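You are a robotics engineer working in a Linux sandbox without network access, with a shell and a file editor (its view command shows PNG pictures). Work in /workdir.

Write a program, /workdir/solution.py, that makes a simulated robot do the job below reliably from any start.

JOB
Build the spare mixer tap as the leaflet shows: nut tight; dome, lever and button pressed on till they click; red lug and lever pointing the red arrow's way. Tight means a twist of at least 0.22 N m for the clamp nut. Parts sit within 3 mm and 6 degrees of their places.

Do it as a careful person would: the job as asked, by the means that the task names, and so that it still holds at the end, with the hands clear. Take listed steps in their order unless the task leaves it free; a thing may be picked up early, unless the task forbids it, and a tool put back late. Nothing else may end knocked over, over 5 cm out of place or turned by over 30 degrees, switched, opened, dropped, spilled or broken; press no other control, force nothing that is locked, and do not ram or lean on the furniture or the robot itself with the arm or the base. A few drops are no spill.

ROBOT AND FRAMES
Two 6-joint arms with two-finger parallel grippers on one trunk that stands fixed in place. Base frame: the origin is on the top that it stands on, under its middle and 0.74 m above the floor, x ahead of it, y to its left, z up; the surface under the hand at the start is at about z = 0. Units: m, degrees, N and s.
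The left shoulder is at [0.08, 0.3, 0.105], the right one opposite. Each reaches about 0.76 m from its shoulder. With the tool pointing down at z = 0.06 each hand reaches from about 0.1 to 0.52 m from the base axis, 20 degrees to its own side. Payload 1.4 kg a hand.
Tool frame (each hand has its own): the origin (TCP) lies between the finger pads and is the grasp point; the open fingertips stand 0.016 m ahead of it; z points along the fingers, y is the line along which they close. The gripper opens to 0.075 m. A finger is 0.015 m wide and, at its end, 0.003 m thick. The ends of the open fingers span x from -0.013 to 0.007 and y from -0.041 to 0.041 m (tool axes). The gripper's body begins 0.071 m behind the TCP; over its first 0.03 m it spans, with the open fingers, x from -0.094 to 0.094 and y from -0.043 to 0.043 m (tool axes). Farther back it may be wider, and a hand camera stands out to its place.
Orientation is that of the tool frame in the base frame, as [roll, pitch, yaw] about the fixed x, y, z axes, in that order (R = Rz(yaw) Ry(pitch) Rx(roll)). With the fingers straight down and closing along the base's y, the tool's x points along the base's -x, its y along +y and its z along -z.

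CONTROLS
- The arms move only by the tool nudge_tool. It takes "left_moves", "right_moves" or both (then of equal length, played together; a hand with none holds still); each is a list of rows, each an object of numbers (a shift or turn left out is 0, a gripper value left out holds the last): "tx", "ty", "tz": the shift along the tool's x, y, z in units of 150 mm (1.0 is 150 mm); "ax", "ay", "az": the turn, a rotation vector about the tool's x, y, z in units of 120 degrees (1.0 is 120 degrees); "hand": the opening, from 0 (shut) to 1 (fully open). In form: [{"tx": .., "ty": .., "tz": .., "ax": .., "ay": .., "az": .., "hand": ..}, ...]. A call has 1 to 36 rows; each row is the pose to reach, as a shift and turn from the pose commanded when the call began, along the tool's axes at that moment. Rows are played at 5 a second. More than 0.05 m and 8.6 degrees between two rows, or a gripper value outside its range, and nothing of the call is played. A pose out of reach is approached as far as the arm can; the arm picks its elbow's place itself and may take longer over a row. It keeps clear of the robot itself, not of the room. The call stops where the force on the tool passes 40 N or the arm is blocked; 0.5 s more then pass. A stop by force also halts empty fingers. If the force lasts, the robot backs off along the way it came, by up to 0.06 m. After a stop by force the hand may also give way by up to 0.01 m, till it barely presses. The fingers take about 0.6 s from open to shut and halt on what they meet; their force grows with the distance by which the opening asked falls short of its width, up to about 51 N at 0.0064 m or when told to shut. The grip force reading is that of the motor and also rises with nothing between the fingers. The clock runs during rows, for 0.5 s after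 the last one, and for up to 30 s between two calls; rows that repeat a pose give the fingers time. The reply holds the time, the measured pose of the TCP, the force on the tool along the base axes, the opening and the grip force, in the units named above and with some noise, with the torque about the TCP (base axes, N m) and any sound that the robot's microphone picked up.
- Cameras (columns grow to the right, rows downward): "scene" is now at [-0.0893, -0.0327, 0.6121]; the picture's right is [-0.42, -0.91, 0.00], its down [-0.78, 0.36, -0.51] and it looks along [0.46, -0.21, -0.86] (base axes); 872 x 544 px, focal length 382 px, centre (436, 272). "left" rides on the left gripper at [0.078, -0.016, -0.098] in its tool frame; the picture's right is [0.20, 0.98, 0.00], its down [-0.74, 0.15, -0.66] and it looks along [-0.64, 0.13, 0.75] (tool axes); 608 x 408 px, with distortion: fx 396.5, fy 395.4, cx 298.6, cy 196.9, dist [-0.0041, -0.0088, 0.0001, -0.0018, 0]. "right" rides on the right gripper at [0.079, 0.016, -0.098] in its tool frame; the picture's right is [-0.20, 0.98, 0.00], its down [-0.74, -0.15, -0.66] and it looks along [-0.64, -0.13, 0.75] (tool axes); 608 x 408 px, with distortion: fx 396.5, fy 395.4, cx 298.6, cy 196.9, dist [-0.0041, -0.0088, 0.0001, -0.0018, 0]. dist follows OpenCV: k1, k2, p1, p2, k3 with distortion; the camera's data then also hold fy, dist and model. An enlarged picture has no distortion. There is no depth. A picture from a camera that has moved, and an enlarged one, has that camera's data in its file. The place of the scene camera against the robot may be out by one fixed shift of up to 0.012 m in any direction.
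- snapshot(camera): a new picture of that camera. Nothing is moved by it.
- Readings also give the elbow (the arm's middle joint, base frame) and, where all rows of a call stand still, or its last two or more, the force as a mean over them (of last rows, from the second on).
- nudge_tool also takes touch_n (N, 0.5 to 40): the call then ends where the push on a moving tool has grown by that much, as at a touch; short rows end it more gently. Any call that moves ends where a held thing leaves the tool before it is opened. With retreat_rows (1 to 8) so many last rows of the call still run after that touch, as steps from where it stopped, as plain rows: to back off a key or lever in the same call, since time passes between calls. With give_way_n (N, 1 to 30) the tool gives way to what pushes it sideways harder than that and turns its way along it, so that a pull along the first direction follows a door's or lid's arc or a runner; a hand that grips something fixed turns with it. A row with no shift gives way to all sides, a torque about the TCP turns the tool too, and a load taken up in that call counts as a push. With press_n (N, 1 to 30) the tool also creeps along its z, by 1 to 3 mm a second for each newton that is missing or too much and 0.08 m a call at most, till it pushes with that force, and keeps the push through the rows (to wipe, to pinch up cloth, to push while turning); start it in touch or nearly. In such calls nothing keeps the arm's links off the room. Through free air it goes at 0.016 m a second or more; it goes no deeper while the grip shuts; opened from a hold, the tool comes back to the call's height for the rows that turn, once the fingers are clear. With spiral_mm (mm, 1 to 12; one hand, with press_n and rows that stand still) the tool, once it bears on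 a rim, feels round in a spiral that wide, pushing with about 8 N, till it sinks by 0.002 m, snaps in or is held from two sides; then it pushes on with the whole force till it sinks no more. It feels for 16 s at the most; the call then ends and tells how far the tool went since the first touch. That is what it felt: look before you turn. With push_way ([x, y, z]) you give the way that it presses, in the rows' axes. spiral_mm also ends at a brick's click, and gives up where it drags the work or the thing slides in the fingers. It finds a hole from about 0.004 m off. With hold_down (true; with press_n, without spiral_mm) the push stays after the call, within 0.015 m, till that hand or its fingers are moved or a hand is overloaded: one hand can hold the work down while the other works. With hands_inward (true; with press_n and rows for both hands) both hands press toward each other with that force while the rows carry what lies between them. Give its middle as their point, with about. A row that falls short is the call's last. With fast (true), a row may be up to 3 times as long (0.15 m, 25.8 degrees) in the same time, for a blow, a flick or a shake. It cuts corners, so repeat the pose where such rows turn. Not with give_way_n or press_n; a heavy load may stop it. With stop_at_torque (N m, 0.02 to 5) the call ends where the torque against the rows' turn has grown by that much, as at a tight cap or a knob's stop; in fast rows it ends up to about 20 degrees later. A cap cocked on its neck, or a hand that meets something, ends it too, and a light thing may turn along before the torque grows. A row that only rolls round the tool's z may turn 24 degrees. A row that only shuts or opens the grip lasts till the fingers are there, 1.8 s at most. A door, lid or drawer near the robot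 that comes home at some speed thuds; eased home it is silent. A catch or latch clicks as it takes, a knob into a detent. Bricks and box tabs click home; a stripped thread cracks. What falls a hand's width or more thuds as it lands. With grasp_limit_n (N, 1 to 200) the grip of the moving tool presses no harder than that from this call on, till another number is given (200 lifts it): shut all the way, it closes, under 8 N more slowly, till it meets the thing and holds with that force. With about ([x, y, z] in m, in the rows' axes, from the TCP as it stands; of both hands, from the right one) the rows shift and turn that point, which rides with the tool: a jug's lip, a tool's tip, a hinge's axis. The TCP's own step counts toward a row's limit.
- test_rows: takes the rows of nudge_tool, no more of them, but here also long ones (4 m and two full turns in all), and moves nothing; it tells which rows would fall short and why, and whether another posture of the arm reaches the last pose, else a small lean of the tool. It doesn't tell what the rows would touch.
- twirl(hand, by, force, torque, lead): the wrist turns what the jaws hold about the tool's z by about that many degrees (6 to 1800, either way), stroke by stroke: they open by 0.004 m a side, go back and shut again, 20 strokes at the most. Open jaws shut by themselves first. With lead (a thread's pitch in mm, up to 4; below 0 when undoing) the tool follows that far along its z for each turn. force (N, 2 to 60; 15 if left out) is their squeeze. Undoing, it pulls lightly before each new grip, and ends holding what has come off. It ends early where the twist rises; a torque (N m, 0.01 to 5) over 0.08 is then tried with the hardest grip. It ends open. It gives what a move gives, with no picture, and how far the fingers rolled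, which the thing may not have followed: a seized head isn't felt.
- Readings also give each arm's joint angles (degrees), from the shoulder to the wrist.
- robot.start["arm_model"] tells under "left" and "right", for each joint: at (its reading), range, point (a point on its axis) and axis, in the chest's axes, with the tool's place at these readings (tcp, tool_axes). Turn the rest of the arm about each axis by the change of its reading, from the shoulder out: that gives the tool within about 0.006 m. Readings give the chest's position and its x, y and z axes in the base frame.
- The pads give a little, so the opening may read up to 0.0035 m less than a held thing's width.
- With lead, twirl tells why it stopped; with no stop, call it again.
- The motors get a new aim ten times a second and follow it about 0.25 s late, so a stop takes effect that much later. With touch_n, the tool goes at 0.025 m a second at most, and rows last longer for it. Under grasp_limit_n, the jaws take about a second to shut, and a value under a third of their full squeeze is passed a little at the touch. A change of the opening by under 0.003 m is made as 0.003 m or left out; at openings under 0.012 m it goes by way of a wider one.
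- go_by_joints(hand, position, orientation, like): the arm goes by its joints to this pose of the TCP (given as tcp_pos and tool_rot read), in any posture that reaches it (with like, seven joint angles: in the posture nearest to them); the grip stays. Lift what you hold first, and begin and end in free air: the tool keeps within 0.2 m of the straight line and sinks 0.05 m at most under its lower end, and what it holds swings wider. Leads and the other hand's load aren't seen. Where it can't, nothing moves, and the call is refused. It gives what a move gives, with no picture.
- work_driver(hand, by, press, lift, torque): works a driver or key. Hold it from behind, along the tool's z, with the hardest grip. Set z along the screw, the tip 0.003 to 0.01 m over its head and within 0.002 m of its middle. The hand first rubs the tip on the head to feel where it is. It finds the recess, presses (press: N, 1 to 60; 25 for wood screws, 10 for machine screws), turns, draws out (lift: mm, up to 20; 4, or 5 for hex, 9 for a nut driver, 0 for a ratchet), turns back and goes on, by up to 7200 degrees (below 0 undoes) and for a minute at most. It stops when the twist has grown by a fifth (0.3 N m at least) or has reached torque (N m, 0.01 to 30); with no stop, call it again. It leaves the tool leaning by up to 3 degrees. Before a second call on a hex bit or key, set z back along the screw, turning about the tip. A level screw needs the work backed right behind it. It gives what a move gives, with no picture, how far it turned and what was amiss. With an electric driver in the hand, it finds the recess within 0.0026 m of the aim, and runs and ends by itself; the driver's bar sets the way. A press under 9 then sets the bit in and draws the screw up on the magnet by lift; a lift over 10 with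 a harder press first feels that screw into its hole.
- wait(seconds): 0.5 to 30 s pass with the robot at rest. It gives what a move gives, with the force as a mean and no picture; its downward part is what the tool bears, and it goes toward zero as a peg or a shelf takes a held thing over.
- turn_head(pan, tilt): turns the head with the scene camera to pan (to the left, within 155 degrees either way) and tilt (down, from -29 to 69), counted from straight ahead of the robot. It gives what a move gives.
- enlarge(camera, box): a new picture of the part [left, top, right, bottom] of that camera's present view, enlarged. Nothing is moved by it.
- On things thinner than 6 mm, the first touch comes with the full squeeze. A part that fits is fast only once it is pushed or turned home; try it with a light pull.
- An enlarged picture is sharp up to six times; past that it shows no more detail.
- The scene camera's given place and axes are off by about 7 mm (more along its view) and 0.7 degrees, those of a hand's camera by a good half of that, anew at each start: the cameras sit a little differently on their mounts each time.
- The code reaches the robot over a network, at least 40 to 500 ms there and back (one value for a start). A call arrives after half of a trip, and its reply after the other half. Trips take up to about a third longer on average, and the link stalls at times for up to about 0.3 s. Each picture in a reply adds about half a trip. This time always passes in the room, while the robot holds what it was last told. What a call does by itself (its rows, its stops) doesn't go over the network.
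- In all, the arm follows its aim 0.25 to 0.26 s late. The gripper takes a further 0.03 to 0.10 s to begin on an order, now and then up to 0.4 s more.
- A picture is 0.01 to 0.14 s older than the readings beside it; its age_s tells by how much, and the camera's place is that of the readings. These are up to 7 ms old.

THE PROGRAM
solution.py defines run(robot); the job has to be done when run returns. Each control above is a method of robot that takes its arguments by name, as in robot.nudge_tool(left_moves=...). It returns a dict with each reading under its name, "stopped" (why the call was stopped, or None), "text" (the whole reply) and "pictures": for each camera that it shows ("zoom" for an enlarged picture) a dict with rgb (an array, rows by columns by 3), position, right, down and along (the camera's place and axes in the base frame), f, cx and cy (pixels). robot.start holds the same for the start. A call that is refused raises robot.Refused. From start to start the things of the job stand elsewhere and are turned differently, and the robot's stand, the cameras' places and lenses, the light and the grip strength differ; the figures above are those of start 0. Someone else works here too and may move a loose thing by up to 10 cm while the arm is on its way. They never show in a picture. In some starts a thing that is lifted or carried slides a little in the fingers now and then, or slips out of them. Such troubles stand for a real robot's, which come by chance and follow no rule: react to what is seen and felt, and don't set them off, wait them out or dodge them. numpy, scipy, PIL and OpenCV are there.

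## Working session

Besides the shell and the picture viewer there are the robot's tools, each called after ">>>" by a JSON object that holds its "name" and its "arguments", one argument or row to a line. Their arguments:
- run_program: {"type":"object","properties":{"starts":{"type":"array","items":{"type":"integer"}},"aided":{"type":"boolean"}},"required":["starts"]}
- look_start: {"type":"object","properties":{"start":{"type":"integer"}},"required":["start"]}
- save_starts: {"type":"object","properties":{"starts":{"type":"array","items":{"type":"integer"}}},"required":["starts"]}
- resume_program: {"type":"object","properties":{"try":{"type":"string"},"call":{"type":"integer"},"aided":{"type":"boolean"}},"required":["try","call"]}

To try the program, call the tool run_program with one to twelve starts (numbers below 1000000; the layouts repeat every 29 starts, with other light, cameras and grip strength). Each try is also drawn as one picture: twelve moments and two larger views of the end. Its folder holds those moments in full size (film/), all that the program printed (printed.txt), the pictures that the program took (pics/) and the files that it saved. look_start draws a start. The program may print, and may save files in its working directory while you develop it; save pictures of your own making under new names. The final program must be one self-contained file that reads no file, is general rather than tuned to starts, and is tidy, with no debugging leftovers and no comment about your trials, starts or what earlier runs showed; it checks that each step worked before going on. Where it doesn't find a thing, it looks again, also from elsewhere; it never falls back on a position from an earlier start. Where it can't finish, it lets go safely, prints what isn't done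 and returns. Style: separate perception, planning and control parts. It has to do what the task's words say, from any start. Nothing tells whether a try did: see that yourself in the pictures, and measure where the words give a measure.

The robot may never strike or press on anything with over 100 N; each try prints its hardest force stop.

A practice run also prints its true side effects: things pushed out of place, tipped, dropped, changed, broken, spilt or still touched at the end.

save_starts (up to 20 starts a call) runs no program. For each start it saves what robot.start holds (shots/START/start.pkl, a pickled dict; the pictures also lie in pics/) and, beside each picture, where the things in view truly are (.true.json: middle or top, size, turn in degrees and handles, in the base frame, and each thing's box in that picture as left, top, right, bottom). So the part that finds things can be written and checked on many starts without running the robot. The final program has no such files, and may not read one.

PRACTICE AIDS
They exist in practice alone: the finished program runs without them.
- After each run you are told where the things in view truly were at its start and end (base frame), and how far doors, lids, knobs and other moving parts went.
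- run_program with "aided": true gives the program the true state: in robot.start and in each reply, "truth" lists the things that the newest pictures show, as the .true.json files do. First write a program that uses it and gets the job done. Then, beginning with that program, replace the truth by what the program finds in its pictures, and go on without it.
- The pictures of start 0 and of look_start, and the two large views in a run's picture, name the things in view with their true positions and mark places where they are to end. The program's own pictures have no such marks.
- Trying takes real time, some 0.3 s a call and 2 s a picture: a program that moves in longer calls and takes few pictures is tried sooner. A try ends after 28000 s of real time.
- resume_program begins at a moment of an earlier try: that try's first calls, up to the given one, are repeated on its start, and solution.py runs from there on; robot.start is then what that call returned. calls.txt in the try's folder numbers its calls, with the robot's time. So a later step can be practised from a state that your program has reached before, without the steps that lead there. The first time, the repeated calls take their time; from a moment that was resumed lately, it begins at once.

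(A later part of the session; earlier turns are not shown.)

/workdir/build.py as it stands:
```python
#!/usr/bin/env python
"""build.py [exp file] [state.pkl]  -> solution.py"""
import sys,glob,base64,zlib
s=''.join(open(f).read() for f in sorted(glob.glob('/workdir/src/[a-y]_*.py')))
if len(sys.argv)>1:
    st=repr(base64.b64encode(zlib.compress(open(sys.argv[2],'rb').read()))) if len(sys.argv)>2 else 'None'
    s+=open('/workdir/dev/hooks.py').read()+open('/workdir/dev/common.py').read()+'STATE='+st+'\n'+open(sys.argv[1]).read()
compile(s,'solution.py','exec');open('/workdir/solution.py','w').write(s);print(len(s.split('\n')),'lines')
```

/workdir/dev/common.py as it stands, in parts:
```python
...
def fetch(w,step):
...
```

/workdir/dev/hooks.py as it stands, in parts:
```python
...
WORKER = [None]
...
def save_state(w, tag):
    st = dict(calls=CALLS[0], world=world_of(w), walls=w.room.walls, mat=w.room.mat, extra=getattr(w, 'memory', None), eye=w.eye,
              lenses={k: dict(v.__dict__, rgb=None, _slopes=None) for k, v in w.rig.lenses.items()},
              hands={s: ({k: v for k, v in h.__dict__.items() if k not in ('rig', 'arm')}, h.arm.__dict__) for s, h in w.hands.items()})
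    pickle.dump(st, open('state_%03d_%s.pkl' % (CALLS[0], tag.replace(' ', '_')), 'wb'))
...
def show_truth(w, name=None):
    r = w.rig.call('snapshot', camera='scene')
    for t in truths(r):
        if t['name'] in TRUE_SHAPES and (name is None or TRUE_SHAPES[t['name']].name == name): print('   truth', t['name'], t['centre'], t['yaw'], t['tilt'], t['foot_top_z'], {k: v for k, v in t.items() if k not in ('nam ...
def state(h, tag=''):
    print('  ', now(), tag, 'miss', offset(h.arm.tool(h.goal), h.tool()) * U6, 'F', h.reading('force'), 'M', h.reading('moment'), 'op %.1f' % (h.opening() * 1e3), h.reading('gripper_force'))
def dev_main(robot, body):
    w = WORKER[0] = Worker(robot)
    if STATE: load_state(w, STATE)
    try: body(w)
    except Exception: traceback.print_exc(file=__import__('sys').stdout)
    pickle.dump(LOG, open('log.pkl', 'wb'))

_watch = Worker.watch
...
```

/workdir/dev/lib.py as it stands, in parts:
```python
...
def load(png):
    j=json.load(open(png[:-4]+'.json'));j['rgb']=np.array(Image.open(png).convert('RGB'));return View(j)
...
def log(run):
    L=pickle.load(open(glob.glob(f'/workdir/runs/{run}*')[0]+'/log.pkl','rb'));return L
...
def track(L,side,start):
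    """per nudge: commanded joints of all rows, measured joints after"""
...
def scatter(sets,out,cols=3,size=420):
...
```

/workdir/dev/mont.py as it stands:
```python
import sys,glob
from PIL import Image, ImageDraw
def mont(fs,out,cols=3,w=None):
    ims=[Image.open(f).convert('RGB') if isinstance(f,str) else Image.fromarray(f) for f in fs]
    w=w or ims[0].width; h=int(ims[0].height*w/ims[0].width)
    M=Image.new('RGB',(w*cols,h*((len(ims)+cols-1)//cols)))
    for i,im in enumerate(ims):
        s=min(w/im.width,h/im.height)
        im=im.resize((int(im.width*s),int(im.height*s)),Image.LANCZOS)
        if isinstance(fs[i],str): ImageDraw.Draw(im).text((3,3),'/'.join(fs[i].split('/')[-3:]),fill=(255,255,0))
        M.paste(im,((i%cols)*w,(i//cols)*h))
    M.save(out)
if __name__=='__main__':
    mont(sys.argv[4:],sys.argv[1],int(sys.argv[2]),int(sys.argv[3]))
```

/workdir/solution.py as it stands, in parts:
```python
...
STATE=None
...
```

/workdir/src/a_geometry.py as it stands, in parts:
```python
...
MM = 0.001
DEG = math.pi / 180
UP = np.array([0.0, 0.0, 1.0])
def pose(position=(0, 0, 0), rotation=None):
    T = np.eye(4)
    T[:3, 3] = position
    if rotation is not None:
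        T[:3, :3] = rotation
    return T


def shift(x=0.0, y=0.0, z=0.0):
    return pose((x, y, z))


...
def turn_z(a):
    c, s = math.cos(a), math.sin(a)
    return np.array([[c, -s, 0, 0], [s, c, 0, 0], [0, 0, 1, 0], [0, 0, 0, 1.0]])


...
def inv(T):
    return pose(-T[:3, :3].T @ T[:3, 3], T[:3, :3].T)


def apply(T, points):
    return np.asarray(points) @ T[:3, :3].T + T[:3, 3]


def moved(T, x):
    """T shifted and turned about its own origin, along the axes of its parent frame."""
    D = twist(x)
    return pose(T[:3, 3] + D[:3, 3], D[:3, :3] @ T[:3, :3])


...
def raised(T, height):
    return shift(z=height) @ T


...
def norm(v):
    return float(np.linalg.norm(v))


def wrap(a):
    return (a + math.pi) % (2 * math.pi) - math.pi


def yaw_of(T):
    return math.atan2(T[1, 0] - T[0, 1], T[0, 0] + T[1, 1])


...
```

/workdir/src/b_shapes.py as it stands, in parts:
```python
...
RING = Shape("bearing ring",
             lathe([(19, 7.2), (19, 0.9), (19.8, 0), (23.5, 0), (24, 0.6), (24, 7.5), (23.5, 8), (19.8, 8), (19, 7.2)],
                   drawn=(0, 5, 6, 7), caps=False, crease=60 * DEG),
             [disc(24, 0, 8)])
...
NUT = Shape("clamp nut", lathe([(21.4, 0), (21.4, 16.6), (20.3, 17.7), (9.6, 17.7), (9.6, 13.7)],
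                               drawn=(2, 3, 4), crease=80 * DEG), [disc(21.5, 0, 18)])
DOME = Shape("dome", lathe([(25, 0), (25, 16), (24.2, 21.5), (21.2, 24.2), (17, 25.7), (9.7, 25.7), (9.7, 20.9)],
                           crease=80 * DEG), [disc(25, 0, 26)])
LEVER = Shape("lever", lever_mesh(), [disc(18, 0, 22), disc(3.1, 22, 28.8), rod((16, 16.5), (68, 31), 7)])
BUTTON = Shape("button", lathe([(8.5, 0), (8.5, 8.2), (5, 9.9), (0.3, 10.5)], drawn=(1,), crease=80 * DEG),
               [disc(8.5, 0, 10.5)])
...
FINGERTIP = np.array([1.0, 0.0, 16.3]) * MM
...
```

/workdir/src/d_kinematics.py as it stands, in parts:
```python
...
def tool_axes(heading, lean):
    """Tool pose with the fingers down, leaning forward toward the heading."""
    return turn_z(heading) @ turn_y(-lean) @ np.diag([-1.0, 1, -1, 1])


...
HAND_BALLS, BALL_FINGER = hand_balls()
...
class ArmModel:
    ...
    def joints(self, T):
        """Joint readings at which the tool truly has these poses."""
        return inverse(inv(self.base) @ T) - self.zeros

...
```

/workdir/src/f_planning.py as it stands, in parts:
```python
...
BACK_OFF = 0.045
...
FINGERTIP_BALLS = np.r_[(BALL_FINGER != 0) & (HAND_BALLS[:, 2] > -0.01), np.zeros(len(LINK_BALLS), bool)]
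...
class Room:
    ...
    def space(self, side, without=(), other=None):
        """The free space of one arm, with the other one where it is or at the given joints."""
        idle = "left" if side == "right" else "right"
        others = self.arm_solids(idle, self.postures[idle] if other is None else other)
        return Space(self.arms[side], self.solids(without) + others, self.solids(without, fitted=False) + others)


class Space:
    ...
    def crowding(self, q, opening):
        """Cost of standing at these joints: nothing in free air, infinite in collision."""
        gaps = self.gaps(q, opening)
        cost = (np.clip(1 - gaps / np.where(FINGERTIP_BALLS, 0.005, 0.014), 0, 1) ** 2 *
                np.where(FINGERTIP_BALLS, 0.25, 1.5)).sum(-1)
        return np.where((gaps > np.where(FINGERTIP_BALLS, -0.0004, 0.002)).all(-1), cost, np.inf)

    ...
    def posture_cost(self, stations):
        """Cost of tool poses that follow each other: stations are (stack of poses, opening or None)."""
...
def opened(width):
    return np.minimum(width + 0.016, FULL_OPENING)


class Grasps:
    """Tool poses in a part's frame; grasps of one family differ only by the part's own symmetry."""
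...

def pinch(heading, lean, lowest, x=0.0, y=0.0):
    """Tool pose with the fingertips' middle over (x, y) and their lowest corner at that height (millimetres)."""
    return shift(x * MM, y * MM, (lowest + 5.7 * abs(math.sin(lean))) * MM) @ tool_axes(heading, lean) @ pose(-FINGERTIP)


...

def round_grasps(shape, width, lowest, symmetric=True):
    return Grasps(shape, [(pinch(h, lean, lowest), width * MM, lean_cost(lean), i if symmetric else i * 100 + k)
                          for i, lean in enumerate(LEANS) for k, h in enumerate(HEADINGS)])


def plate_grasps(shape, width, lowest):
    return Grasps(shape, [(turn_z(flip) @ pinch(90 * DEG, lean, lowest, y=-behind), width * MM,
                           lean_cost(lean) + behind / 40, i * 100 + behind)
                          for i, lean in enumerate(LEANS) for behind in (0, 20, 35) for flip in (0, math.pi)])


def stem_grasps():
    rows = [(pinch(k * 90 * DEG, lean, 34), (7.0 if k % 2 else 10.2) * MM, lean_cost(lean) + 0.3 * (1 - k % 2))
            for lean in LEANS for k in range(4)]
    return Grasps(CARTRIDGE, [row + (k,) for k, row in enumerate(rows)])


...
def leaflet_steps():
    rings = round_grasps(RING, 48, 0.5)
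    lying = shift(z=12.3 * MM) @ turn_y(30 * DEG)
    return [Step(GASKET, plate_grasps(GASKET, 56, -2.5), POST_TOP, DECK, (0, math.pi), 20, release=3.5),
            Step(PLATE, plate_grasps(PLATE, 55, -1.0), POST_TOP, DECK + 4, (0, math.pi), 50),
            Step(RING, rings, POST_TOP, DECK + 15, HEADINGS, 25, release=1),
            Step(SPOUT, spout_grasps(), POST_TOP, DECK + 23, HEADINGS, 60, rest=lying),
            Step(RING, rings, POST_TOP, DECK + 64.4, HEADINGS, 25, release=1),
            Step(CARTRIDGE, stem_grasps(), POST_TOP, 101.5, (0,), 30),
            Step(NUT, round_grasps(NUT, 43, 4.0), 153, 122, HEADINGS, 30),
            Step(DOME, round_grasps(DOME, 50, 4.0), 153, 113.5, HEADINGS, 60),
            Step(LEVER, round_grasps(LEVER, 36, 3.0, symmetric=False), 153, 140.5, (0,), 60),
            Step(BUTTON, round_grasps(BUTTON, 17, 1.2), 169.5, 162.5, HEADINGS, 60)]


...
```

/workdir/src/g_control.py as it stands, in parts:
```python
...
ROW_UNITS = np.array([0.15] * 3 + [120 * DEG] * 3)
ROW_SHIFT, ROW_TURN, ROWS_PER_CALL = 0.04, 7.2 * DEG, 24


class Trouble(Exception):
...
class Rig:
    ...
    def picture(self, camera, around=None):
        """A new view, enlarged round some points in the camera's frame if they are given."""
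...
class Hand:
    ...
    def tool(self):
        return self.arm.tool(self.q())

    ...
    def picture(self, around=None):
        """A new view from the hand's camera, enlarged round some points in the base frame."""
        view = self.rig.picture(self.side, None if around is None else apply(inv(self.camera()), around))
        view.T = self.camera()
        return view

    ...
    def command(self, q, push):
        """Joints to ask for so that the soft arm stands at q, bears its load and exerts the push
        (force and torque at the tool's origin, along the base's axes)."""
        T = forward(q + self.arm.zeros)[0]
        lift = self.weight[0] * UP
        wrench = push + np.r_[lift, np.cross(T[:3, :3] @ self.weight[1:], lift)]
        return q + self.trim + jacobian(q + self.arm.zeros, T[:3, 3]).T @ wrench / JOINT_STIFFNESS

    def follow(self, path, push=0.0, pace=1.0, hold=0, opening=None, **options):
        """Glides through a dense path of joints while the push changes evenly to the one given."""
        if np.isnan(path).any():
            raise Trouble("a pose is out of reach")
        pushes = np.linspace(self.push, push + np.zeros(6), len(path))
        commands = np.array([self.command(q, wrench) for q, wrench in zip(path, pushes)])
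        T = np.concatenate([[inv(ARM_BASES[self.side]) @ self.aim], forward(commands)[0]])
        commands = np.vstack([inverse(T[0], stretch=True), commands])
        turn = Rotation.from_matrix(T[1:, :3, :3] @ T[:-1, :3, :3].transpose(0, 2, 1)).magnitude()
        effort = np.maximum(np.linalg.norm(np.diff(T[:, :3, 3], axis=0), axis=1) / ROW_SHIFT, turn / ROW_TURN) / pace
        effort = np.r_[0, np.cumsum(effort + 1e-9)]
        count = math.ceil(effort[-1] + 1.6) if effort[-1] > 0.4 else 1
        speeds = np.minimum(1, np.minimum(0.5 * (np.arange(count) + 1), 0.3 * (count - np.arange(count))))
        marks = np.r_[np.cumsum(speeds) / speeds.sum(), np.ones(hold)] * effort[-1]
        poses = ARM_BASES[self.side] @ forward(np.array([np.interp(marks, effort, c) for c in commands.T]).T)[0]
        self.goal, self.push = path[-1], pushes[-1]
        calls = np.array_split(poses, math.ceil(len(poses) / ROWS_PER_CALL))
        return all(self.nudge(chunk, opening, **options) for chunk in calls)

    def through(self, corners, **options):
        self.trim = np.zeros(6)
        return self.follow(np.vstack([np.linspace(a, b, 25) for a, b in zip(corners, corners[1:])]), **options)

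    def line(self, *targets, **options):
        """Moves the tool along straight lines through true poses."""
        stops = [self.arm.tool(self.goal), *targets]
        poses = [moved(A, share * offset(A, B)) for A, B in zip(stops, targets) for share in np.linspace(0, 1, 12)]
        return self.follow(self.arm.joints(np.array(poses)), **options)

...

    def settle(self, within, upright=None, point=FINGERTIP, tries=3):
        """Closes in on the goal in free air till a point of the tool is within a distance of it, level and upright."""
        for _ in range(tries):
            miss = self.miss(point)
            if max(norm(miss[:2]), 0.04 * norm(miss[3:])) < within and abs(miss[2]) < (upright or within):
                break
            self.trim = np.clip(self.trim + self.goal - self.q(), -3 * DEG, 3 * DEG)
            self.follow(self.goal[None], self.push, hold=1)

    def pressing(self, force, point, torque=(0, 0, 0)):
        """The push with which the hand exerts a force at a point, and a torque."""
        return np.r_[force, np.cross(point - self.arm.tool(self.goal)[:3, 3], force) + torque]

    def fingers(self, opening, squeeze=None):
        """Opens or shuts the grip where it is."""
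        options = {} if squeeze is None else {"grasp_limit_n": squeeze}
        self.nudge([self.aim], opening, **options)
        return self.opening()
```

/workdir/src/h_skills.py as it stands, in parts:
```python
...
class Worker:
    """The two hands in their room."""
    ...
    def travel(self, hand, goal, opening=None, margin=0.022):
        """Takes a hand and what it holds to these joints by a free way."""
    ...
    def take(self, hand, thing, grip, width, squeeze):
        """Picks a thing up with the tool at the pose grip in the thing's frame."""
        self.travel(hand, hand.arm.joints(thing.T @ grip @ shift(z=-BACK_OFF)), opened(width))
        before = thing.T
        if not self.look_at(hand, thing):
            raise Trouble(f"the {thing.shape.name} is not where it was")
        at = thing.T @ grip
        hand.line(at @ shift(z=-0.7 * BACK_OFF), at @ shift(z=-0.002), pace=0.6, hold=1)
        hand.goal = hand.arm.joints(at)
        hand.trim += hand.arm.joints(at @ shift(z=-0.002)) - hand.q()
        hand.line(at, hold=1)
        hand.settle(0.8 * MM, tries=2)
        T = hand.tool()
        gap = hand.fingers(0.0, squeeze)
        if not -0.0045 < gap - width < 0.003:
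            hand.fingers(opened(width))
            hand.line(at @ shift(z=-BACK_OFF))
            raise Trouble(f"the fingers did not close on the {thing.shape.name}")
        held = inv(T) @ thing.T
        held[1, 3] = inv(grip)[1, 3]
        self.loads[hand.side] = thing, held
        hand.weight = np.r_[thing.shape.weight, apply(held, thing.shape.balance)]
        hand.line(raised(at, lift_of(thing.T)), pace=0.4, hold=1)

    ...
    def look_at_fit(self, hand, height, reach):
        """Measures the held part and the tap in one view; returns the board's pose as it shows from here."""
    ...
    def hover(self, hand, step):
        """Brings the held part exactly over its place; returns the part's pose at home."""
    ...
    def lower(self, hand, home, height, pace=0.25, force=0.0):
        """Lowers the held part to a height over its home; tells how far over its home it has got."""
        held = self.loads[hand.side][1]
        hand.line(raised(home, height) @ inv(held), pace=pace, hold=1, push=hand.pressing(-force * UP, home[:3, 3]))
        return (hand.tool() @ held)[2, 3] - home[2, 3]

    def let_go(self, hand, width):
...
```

View /tmp/a.png

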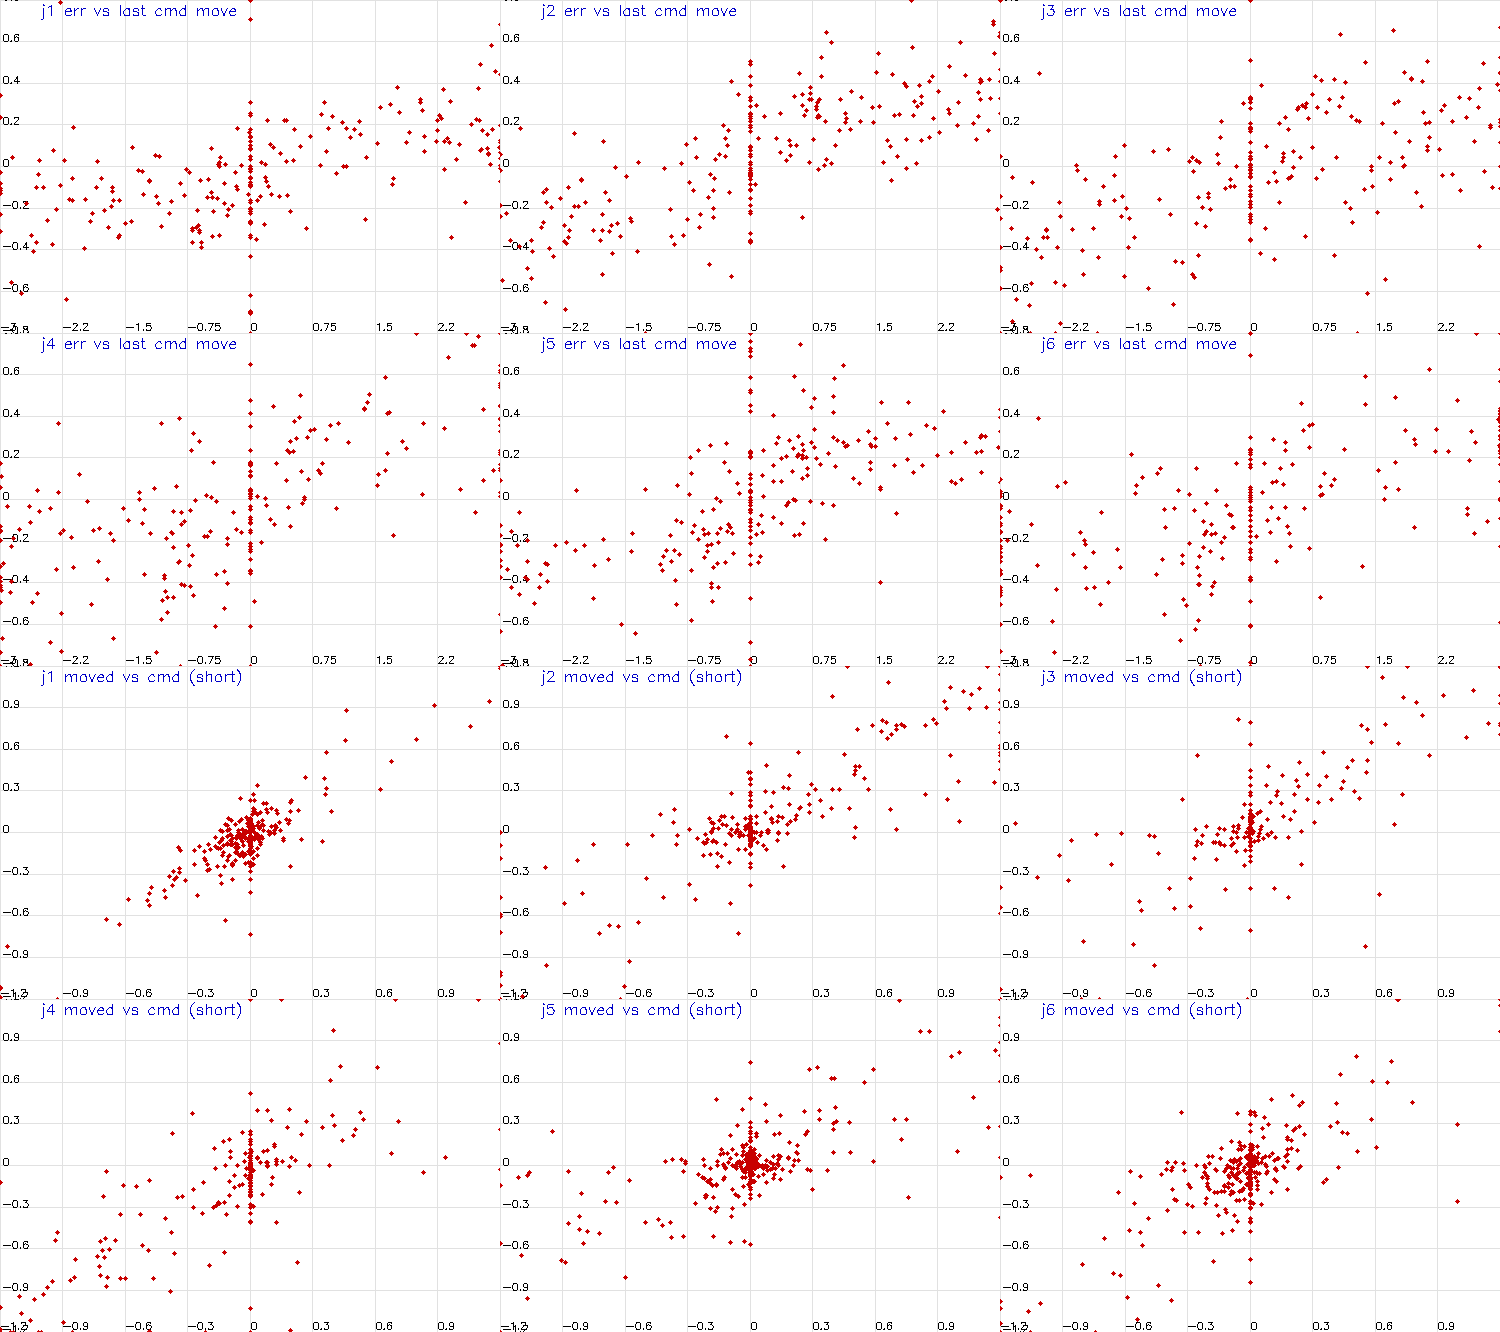

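View /tmp/b.png

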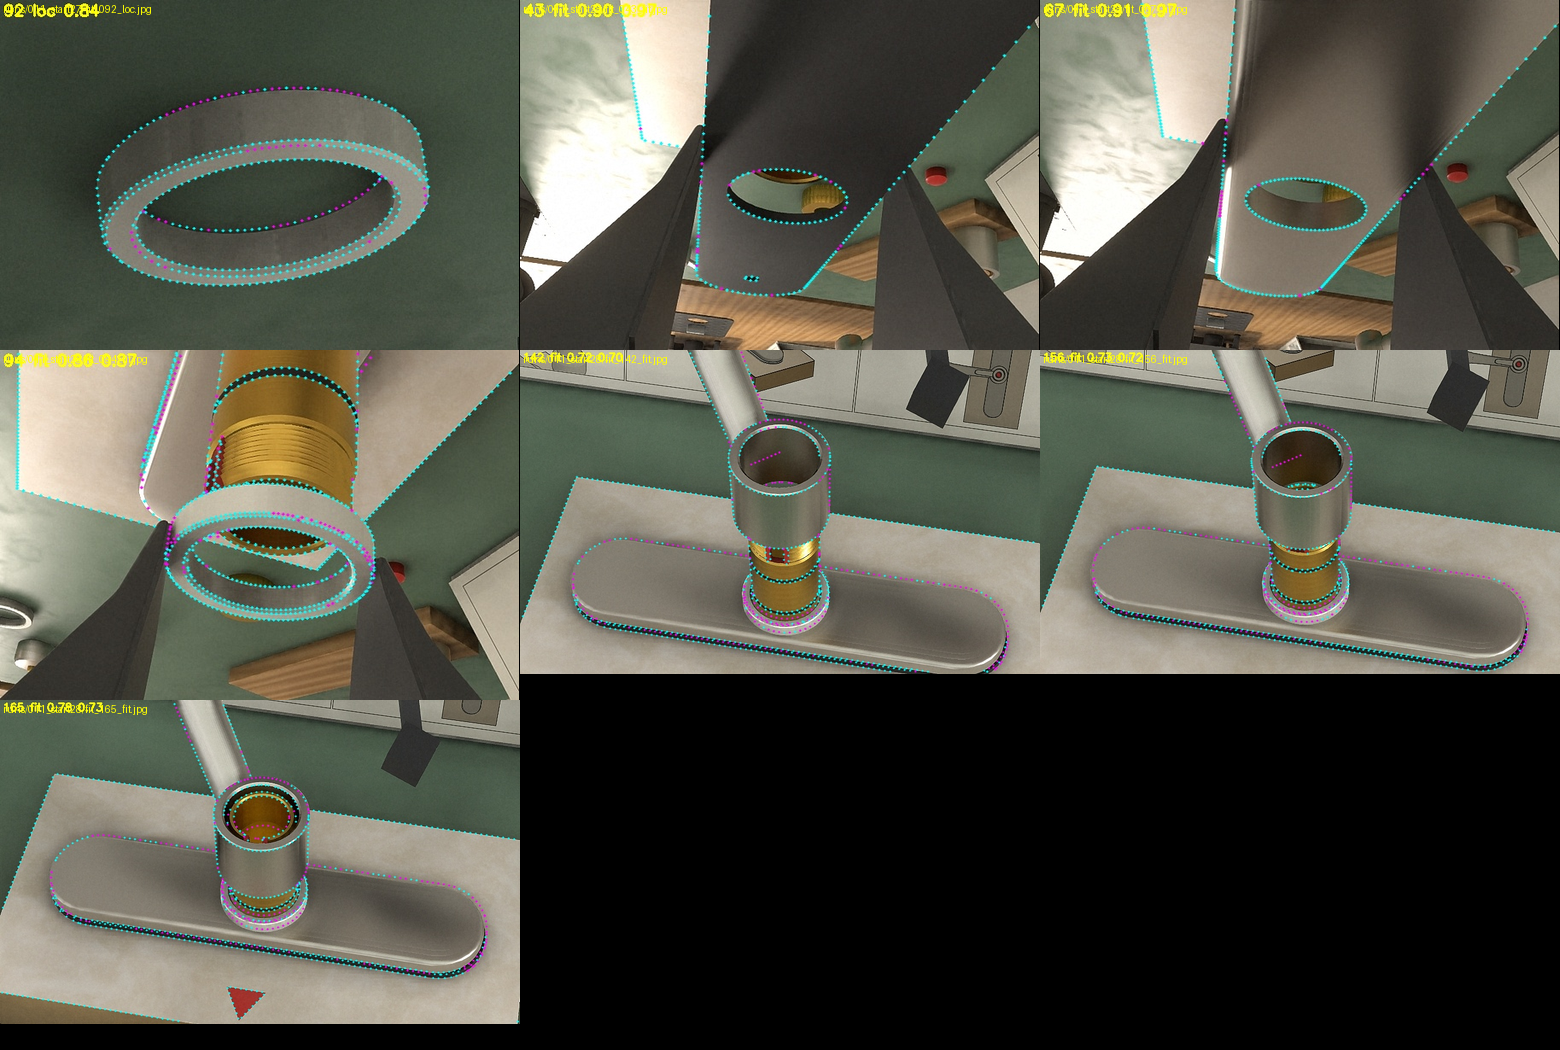

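```bash
cd /workdir/dev; cat > v.py <<'E'
from lib import *
D=[]
for run,st in (('011_start24',24),('011_start27',27),('011_start28',28),('010_start24',24),('010_start3',3),('010_start15',15),('010_start28',28)):
    L=log(run);start=pickle.load(open(f'/workdir/shots/{st}/start.pkl','rb'))
    for side in ('left','right'):
        tr=track(L,side,start);prev=None
        for n,c,m,e in tr:
            if prev is not None and not e['r']['stopped']:
                D.append((c[-1]-m,m-prev[0],c[-1]-c[0],len(c)-1,max(prev[2],e['r'][side+'_gripper_force']),c[0]-prev[0],e['r']['time_s']-prev[1],np.abs(c[-1]-c[-2]).max()<1e-6))
            prev=m,e['r']['time_s'],e['r'][side+'_gripper_force']
E_,M,C,N,G,P,Dt,H=[np.array(x) for x in zip(*D)]
k=(np.abs(C).max(1)<1e-6)
print(k.sum())
sets=[('j%d moved vs prev err (C=0)'%(i+1),P[k,i]/DEG,M[k,i]/DEG,(-.8,.8),(-.8,.8)) for i in range(6)]
k=(np.abs(C).max(1)>1e-6)&(np.abs(C).max(1)<3*DEG)&H
sets+=[('j%d err vs prev err+cmd'%(i+1),(P+C)[k,i]/DEG,E_[k,i]/DEG,(-1.6,1.6),(-.8,.8)) for i in range(6)]
scatter(sets,'/tmp/a.png',3,500)
L=log('011_start28');print(L[60]['r']['text'][:1500])
E
python v.py
```

```text
73
time_s: 101.9
left_tcp_pos: [0.273, 0.4836, 0.0863]
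left_tool_rot: [178.8, 27.4, 160.5]
left_force: [-0.9, -0.9, -3.6]
left_moment: [0.02, 0.06, -0.05]
left_opening: 0.0546
left_gripper_force: 50.3
left_joint angles: [-47.5, -5.1, 0.0, 118.3, 54.1, 65.5, -64.0]
left_elbow: [0.0581, 0.2971, 0.368]
right_tcp_pos: [0.1955, -0.3624, 0.2627]
right_tool_rot: [179.7, 40.1, 155.0]
right_force: [-0.7, -0.9, 0.4]
right_moment: [-0.04, 0.01, 0.02]
right_opening: 0.0747
right_gripper_force: 0.1
right_joint angles: [-25.0, -41.7, 0.0, 102.2, 79.4, 89.7, 0.0]
right_elbow: [-0.0808, -0.2339, 0.3019]
left joints allow a turn about the tool's z of: [50.0, -200.0]
chest position: [-0.0002, -0.0, 0.105]
chest axes: [[1.0, 0.0, 0.0], [0.0, 1.0, 0.0], [0.0, 0.0, 1.0]]
head pan, tilt: [12.5, 58.4]
```

View /tmp/a.png

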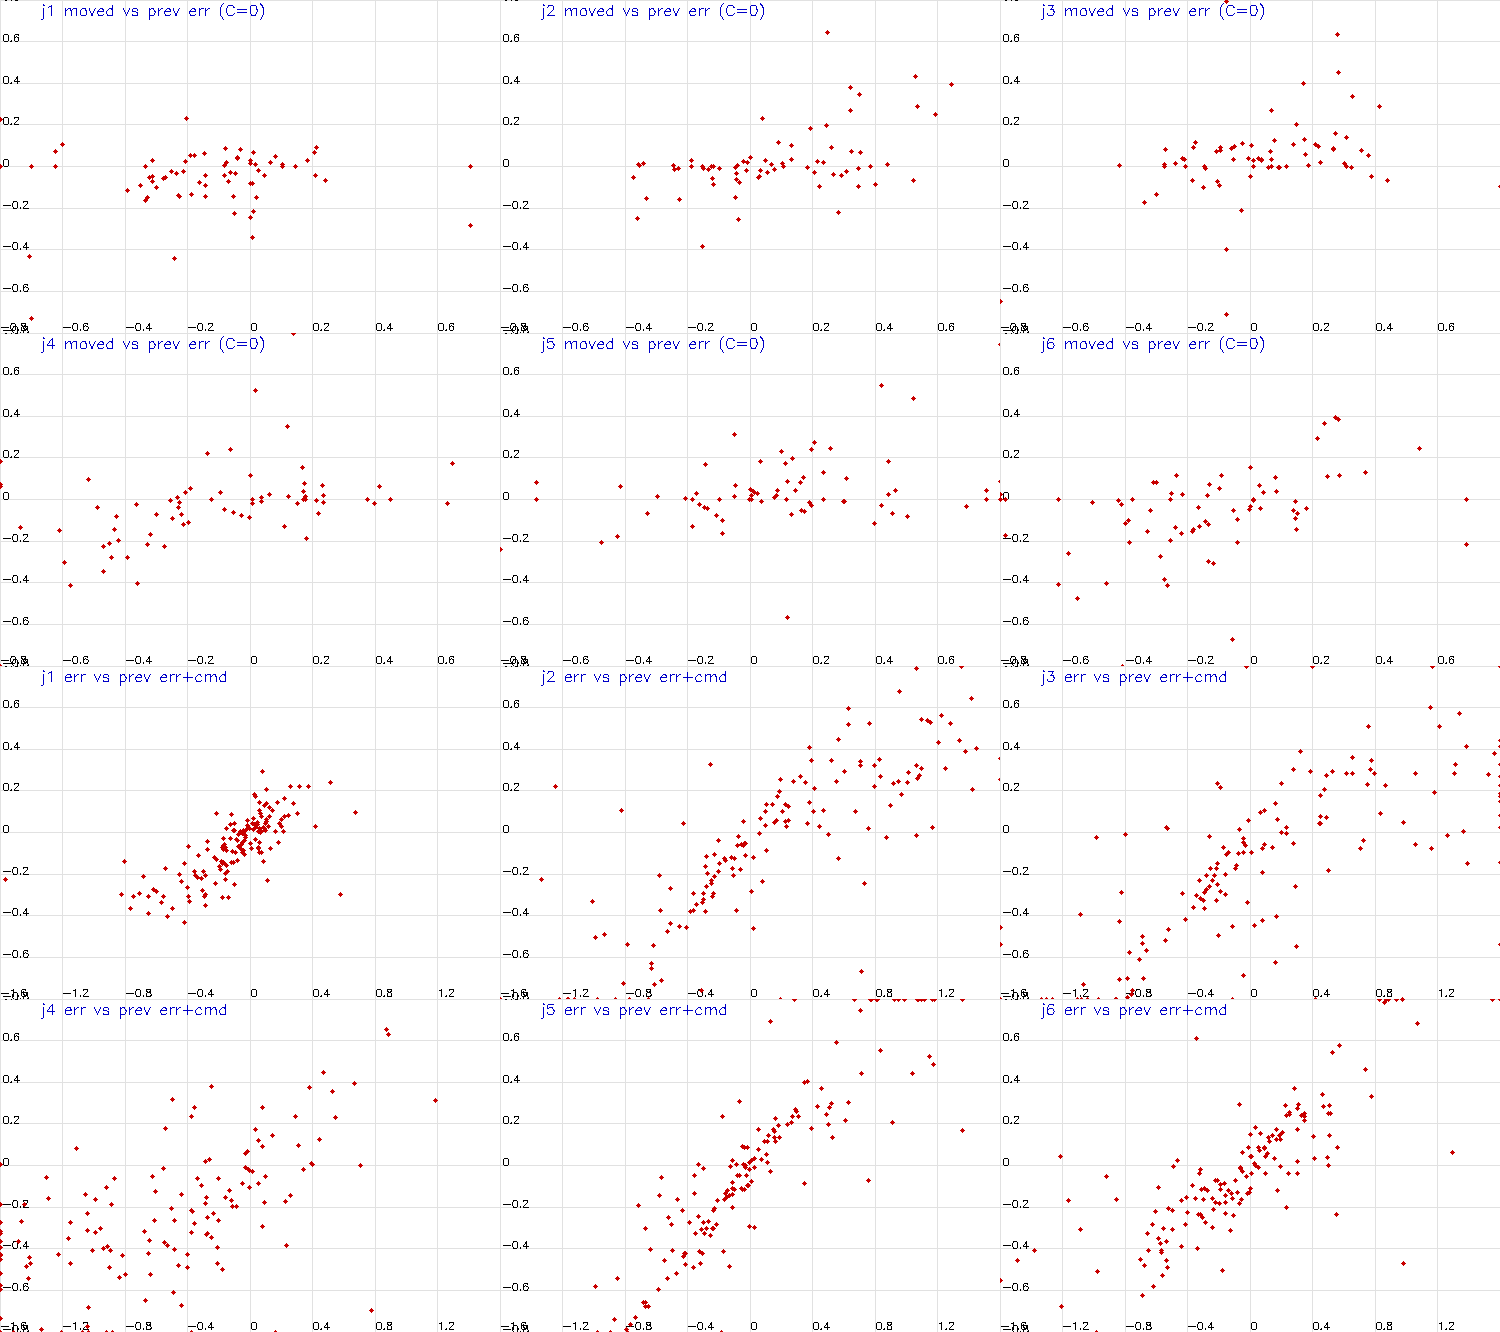

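```bash
cd /workdir; python - <<'E'
p='src/g_control.py';s=open(p).read()
s=s.replace('''ROW_SHIFT, ROW_TURN, ROWS_PER_CALL = 0.04, 7.2 * DEG, 24
''','''ROW_SHIFT, ROW_TURN, ROWS_PER_CALL = 0.04, 7.2 * DEG, 24
FRICTION_LAG = np.array([0.15, 0.24, 0.22, 0.22, 0.22, 0.22]) * DEG
''')
s=s.replace('''        commands = np.array([self.command(q, wrench) for q, wrench in zip(path, pushes)])
''','''        commands = []
        for q, step, wrench in zip(path, np.diff(path, axis=0, prepend=self.goal[None]), pushes):
            self.trim += (FRICTION_LAG * np.sign(step) - self.trim) * (1 - np.exp(-np.abs(step) / (0.5 * DEG)))
            commands.append(self.command(q, wrench))
        commands = np.array(commands)
''')
s=s.replace('''        self.trim = np.zeros(6)
        return self.follow(np.vstack''','''        return self.follow(np.vstack''')
s=s.replace("pushes = np.linspace(self.push, push + np.zeros(6), len(path))","pushes = np.linspace(self.push, push + np.zeros(6), len(path) + 1)[1:]")
a=s.index('    def settle(');b=s.index('    def pressing(')
s=s[:a]+'''    def settle(self, within, upright, point=FINGERTIP, tries=3):
        """Closes in on the goal in free air till a point of the tool is within a distance of it, level and upright."""
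        for _ in range(tries):
            miss = self.miss(point)
            if max(norm(miss[:2]), 0.04 * norm(miss[3:])) < within and abs(miss[2]) < upright:
                break
            miss[2] *= abs(miss[2]) > upright / 2
            wanted = moved(self.tool() @ pose(point), miss) @ pose(-point)
            self.trim = np.clip(self.trim + np.nan_to_num(self.arm.joints(wanted) - self.q()), -1.5 * DEG, 1.5 * DEG)
            self.follow(self.goal[None], self.push, hold=1)

'''+s[b:]
open(p,'w').write(s)

p='src/f_planning.py';s=open(p).read()
a=s.index('def pinch(');b=s.index('LEANS =')
s=s[:a]+'''def pinch(heading, lean, lowest, level, behind=0.0):
    """Tool pose whose fingers reach down to the height lowest and cross the part's axis at the height level,
    or as far behind it as given (millimetres)."""
    tip = lowest + 5.7 * abs(math.sin(lean))
    ahead = (level - tip) * math.tan(lean) - behind
    return turn_z(heading) @ shift(ahead * MM, 0, tip * MM) @ tool_axes(0, lean) @ pose(-FINGERTIP)


'''+s[b:]
s=s.replace('''def round_grasps(shape, width, lowest, symmetric=True):
    return Grasps(shape, [(pinch(h, lean, lowest),''','''def round_grasps(shape, width, lowest, level, symmetric=True):
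    return Grasps(shape, [(pinch(h, lean, lowest, level),''')
s=s.replace("turn_z(flip) @ pinch(90 * DEG, lean, lowest, y=-behind)","pinch(flip + 90 * DEG, lean, lowest, 6, behind)")
s=s.replace("pinch(k * 90 * DEG, lean, 34)","pinch(k * 90 * DEG, lean, 34, 46)")
s=s.replace("round_grasps(RING, 48, 0.5)","round_grasps(RING, 48, 0.0, 10.5)")
s=s.replace("round_grasps(NUT, 43, 4.0)","round_grasps(NUT, 43, 3.0, 14)").replace("round_grasps(DOME, 50, 4.0)","round_grasps(DOME, 50, 2.0, 13)")
s=s.replace("round_grasps(LEVER, 36, 3.0, symmetric=False)","round_grasps(LEVER, 36, 2.0, 13, symmetric=False)").replace("round_grasps(BUTTON, 17, 1.2)","round_grasps(BUTTON, 17, 0.0, 9)")
s=s.replace("HEADINGS, 25, release=1)","HEADINGS, 16, release=1)")
s=s.replace("(gaps > np.where(FINGERTIP_BALLS, -0.0004, 0.002))","(gaps > np.where(FINGERTIP_BALLS, -0.001, 0.002))")
s+='''

def turning_ranges(space, T, grasps):
    """For a nut at pose T: the grasp at which the longest free clockwise stroke begins, and that stroke's angle."""
    at = T @ grasps.T
    cost = space.posture_cost([(at, opened(grasps.width)), (raised(at, -0.008), opened(grasps.width))])
    q, best = space.arm.joints(at), (-np.inf, None, 0.0)
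    for family in range(len(grasps.first)):
        kin = np.flatnonzero(grasps.family == family)
        for start in range(len(kin)):
            count = 0
            while (count < 18 and np.isfinite(cost[kin[start - count]] + cost[kin[start - count - 1]])
                   and np.abs(q[kin[start - count]] - q[kin[start - count - 1]]).max() < 25 * DEG):
                count += 1
                merit = count - 1.5 * max(cost[kin[start - k]] for k in range(count + 1))
                if merit > best[0]:
                    best = merit, kin[start], count * 10 * DEG
    return best[1:]
'''
open(p,'w').write(s)

p='src/h_skills.py';s=open(p).read()
s=s.replace('''        hand.line(at @ shift(z=-0.7 * BACK_OFF), at @ shift(z=-0.002), pace=0.6, hold=1)
        hand.goal = hand.arm.joints(at)
        hand.trim += hand.arm.joints(at @ shift(z=-0.002)) - hand.q()
        hand.line(at, hold=1)
        hand.settle(0.8 * MM, tries=2)
''','''        hand.line(at @ shift(z=-0.7 * BACK_OFF), raised(at, 0.003), pace=0.6, hold=1)
        hand.settle(0.9 * MM, 3 * MM, tries=2)
        on_mat = apply(at, HAND_BALLS[:, :3])[:, 2].min() < 0.003
        hand.line(at, hold=1, push=hand.pressing(-1.5 * on_mat * UP, apply(at, FINGERTIP)))
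        if not on_mat:
            hand.settle(1.2 * MM, 1.2 * MM, tries=2)
''')
open(p,'w').write(s)
E
cat > dev/exp5.py <<'E'
def look_home(w,h,thing):
    v=h.picture(np.vstack([apply(w.board.T,(0,0,z))+np.vstack([np.eye(3),-np.eye(3)])*.035 for z in (.11,.15)]))
def screw(w,h,thing,step):
    g,span=turning_ranges(w.space(h,[thing]),thing.T,step.grasps);grip=step.grasps.T[g]
    print('stroke',g,g//36*5-15,span/DEG)
    T=thing.T
    w.travel(h,h.arm.joints(T@grip@shift(z=-BACK_OFF)),.059);h.line(T@grip,pace=.6,hold=1)
    for k in range(22):
        h.fingers(0,40);t0=h.tool()
        a=np.linspace(0,span,int(span/DEG/5)+1)
        path=h.arm.joints(np.array([raised(T,-x/2/math.pi*.0015)@turn_z(-x)@grip for x in a]))
        ok=h.follow(path,push=h.pressing(-3*UP,T[:3,3]),stop_at_torque=.3)
        turned=wrap(yaw_of(t0@inv(h.tool()))-math.pi/2)+math.pi/2
        state(h,'stroke %d turned %.0f dz %.1f'%(k,turned/DEG,(h.tool()[2,3]-t0[2,3])*1e3));show_truth(w,'clamp nut')
        if not ok:break
        T=raised(T,-span/2/math.pi*.0015)
        h.fingers(.055);h.follow(h.arm.joints(np.array([T@turn_z(-x)@grip for x in a[::-1]])))
    save_state(w,'nutstop')
    h.line(h.tool());h.fingers(.059);h.line(h.tool()@shift(z=-BACK_OFF))
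    return T
def body(w):
    steps=leaflet_steps()
    for step in steps[sum(t.fitted for t in w.room.things)-1:]:
        save_state(w,step.shape.name)
        h,thing,width=fetch(w,step)
        home=w.hover(h,step)
        save_state(w,'hover')
        w.lower(h,home,step.entry-step.home-.006);w.look_at_fit(h,step.entry,.003);show_truth(w,step.shape.name)
        w.lower(h,home,step.release+.003);show_truth(w,step.shape.name)
        w.lower(h,home,step.release,force=0 if step.release else 3);show_truth(w,step.shape.name)
        if step.shape in (DOME,LEVER,BUTTON):
            c=h.clicks
            for f in (6,10,14,18,23,28):
                w.lower(h,home,0,force=f,pace=.5);show_truth(w,step.shape.name)
                if h.clicks>c:break
            h.line(h.tool(),pace=.5)
        w.let_go(h,width);look_home(w,h,thing)
        if step.shape is NUT:
            thing.T=home@shift(z=thing.T[2,3]-home[2,3]);show_truth(w,'clamp nut');save_state(w,'nuton')
            home=screw(w,h,thing,step);look_home(w,h,thing)
        thing.fitted=True;thing.T=home
        show_truth(w,step.shape.name)
    save_state(w,'end')
def run(robot): dev_main(robot,body)
E
ls runs/011_start28/*.pkl; tail -3 runs/011_start28/calls.txt; python build.py dev/exp5.py runs/011_start28/state_176_end.pkl
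```

```text
runs/011_start28/log.pkl
runs/011_start28/state_034_gasket.pkl
runs/011_start28/state_053_deck_plate.pkl
runs/011_start28/state_079_bearing_ring.pkl
runs/011_start28/state_123_spout.pkl
runs/011_start28/state_153_hover.pkl
runs/011_start28/state_176_end.pkl
174 248.6 s nudge_tool
175 250.1 s nudge_tool
176 250.3 s snapshot
1733 lines
```

>>> {"name": "resume_program", "arguments": {
  "try": "011_start28",
  "call": 176,
  "aided": true
}}

```text
start 28: the program crashed; ended at 251 s after 0 calls; force stops 0; side effects: none; picture: runs/012_start28/film.png
truly, at the start (base frame, m): mixer tap body middle [0.308, 0.118, 0.064], turned -88.0 degrees; deck gasket middle [0.264, 0.379, 0.016], turned -19.0 degrees; deck plate middle [0.294, 0.466, 0.02], turned -19.0 degrees; bearing ring middle [0.449, 0.122, 0.004], turned -176.0 degrees; swivel spout middle [0.511, -0.219, 0.077], turned -21.0 degrees; bearing ring middle [0.222, -0.285, 0.004], turned 108.0 degrees; tap cartridge middle [0.091, 0.009, 0.026], turned -30.0 degrees; clamp nut middle [0.392, -0.14, 0.009], turned 124.0 degrees; dome cover middle [0.318, -0.276, 0.013], turned 69.0 degrees; steel lever middle [0.279, -0.365, 0.017], turned 81.0 degrees; lever button middle [0.466, -0.062, 0.005], turned -25.0 degrees; spout stand middle [0.513, -0.213, 0.029], turned -111.0 degrees; plate rest middle [0.279, 0.423, 0.007], turned -109.0 degrees; leaflet middle [0.595, 0.16, 0.133], turned -88.0 degrees
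truly, at the end (base frame, m): mixer tap body middle [0.308, 0.118, 0.064], turned -88.0 degrees; deck gasket middle [0.309, 0.119, 0.043], turned -88.0 degrees; deck plate middle [0.308, 0.119, 0.051], turned -88.0 degrees; bearing ring middle [0.308, 0.119, 0.06], turned 164.0 degrees; swivel spout middle [0.373, 0.175, 0.125], turned 131.0 degrees; bearing ring middle [0.222, -0.285, 0.004], turned 108.0 degrees; tap cartridge middle [0.091, 0.009, 0.026], turned -30.0 degrees; clamp nut middle [0.392, -0.14, 0.009], turned 124.0 degrees; dome cover middle [0.318, -0.276, 0.013], turned 69.0 degrees; lever button middle [0.466, -0.062, 0.005], turned -25.0 degrees; leaflet middle [0.595, 0.16, 0.133], turned -88.0 degrees; plate rest middle [0.279, 0.423, 0.007], turned -109.0 degrees; spout stand middle [0.512, -0.213, 0.029], turned -110.0 degrees
Traceback (most recent call last):
  File "solution.py", line 1732, in run
    def run(robot): dev_main(robot,body)
                    ~~~~~~~~^^^^^^^^^^^^
  File "solution.py", line 1645, in dev_main
    w = WORKER[0] = Worker(robot)
                    ~~~~~~^^^^^^^
  File "solution.py", line 1384, in __init__
    hand.arm = self.room.arms[side] = ArmModel(side, inv(hand.read_pose()) @ self.rig.lenses[side].told)
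                                                                             ~~~~~~~~~~~~~~~^^^^^^
KeyError: 'left'
```

```bash
cd /workdir; python - <<'E'
p='dev/hooks.py';s=open(p).read()
s=s.replace('''    w = WORKER[0] = Worker(robot)
''','''    if STATE:
        dummy = dict(rgb=np.zeros((4, 4, 3), np.uint8), f=1, cx=1, cy=1, right=(1, 0, 0), down=(0, 1, 0), along=(0, 0, 1), position=(0, 0, 0))
        robot.start['pictures'] = {k: dummy for k in ('left', 'right', 'scene')}
    w = WORKER[0] = Worker(robot)
''')
open(p,'w').write(s)
E
python build.py dev/exp5.py runs/011_start28/state_176_end.pkl
```

```text
1736 lines
```

>>> {"name": "resume_program", "arguments": {
  "try": "011_start28",
  "call": 176,
  "aided": true
}}

```text
start 28: the program ran to its end; ended at 565 s after 217 calls; force stops 0; side effects: mixer lever is still touched; picture: runs/013_start28/film.png
truly, at the start (base frame, m): mixer tap body middle [0.308, 0.118, 0.064], turned -88.0 degrees; deck gasket middle [0.264, 0.379, 0.016], turned -19.0 degrees; deck plate middle [0.294, 0.466, 0.02], turned -19.0 degrees; bearing ring middle [0.449, 0.122, 0.004], turned -176.0 degrees; swivel spout middle [0.511, -0.219, 0.077], turned -21.0 degrees; bearing ring middle [0.222, -0.285, 0.004], turned 108.0 degrees; tap cartridge middle [0.091, 0.009, 0.026], turned -30.0 degrees; clamp nut middle [0.392, -0.14, 0.009], turned 124.0 degrees; dome cover middle [0.318, -0.276, 0.013], turned 69.0 degrees; steel lever middle [0.279, -0.365, 0.017], turned 81.0 degrees; lever button middle [0.466, -0.062, 0.005], turned -25.0 degrees; spout stand middle [0.513, -0.213, 0.029], turned -111.0 degrees; plate rest middle [0.279, 0.423, 0.007], turned -109.0 degrees; leaflet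 middle [0.595, 0.16, 0.133], turned -88.0 degrees
truly, at the end (base frame, m): mixer tap body middle [0.308, 0.118, 0.064], turned -88.0 degrees; deck gasket middle [0.309, 0.119, 0.043], turned -88.0 degrees; deck plate middle [0.307, 0.119, 0.051], turned -88.0 degrees; bearing ring middle [0.308, 0.118, 0.06], turned 165.0 degrees; swivel spout middle [0.371, 0.178, 0.125], turned 133.0 degrees; bearing ring middle [0.308, 0.119, 0.11], turned -117.0 degrees; tap cartridge middle [0.306, 0.119, 0.131], turned -91.0 degrees; dome cover middle [0.308, 0.118, 0.127], turned 122.0 degrees; steel lever middle [0.277, -0.365, 0.04], turned 82.0 degrees; lever button middle [0.466, -0.062, 0.005], turned -25.0 degrees; plate rest middle [0.279, 0.423, 0.007], turned -109.0 degrees; spout stand middle [0.512, -0.213, 0.029], turned -110.0 degrees
 cover [0.308, 0.118, 0.129] 122.0 0 [0.116, 0.141] {}
   [367 534s] lower want 0.0 got 1.7 miss [-0.3  -0.08  1.67  0.07 -0.04  0.28] F [0.6 0.8 5.1] M [-0.08  0.01  0.  ] op 49.9 49.8
   truth dome cover [0.308, 0.118, 0.129] 122.0 0 [0.115, 0.142] {}
   [369 536s] lower want 0.0 got 1.2 miss [-0.49 -0.3   1.17  0.07 -0.04  0.38] F [0.2 0.9 7.7] M [-0.09  0.07 -0.01] op 49.9 49.9
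   truth dome cover [0.308, 0.118, 0.128] 122.0 1 [0.115, 0.142] {}
   [371 538s] lower want 0.0 got -0.0 miss [ 0.02 -0.92 -0.01 -0.1   0.05  0.27] F [-1.1 -1.8  9.4] M [-0.04  0.01 -0.02] op 49.9 49.9
   truth dome cover [0.308, 0.118, 0.128] 122.0 1 [0.115, 0.141] {}
   [373 540s] lower want 0.0 got -0.5 miss [-0.48 -1.04 -0.51 -0.28  0.14  0.37] F [ 0.6  1.  14.9] M [-0.04  0.05  0.03] op 49.9 49.5
   truth dome cover [0.308, 0.118, 0.128] 122.0 0 [0.115, 0.141] {}
  [375 541.6] None heard: snap
   [375 542s] lower want 0.0 got -2.8 miss [-2.06 -1.61 -2.81 -0.68  0.25  0.42] F [-0.4 -0.5 17.3] M [-0.13  0.05 -0.08] op 49.9 49.4
   truth dome cover [0.308, 0.118, 0.127] 122.0 0 [0.114, 0.14] {}
   [377 544s] lower want 0.0 got -5.4 miss [-2.33 -3.07 -5.37 -1.21  0.53  0.41] F [-0.9  0.3 21. ] M [-0.1   0.01 -0.07] op 49.9 50.5
   truth dome cover [0.308, 0.118, 0.127] 122.0 0 [0.114, 0.14] {}
   [379 545s] lower want 0.0 got -10.3 miss [ -2.6   -3.4  -10.26  -1.61   0.84   0.44] F [ 1.   1.2 25.9] M [-0.16 -0.06 -0.03] op 49.9 49.9
   truth dome cover [0.308, 0.118, 0.127] 122.0 0 [0.114, 0.14] {}
   [383 551s] fingers miss [ 0.79  1.34  1.18  0.31 -0.05  0.15] F [ 0.4  0.7 -0.3] M [-0.01  0.03  0.03] op 65.9 0.1
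   truth dome cover [0.308, 0.118, 0.127] 122.0 0 [0.115, 0.14] {}
== lever right 2.515687080018056 True 109
[388 558s] locate 0.55 202 [ 3.27 -3.73  1.81 -0.23  0.13  1.69]
   [390 561s] settled miss [ 0.91  0.   -1.54  0.05  0.22  0.15] F [ 0.2 -0.6  0.5] M [-0.01  0.03  0.01] op 51.9 0.0
   [391 562s] settled miss [ 0.51  0.19 -0.73  0.05  0.22  0.15] F [0.3 0.1 0.7] M [0.02 0.02 0.01] op 51.9 0.1
   [392 563s] fingers miss [ 0.21  0.39 -0.73  0.14  0.26  0.08] F [0.7 0.3 0.9] M [ 0.02 -0.03  0.  ] op 35.1 50.7
Traceback (most recent call last):
  File "solution.py", line 1650, in dev_main
    try: body(w)
         ~~~~^^^
  File "solution.py", line 1717, in body
    home=w.hover(h,step)
  File "solution.py", line 1526, in hover
    raise Trouble(f"the {thing.shape.name} cannot be fitted as it is held")
<run_path>.Trouble: the lever cannot be fitted as it is held
```

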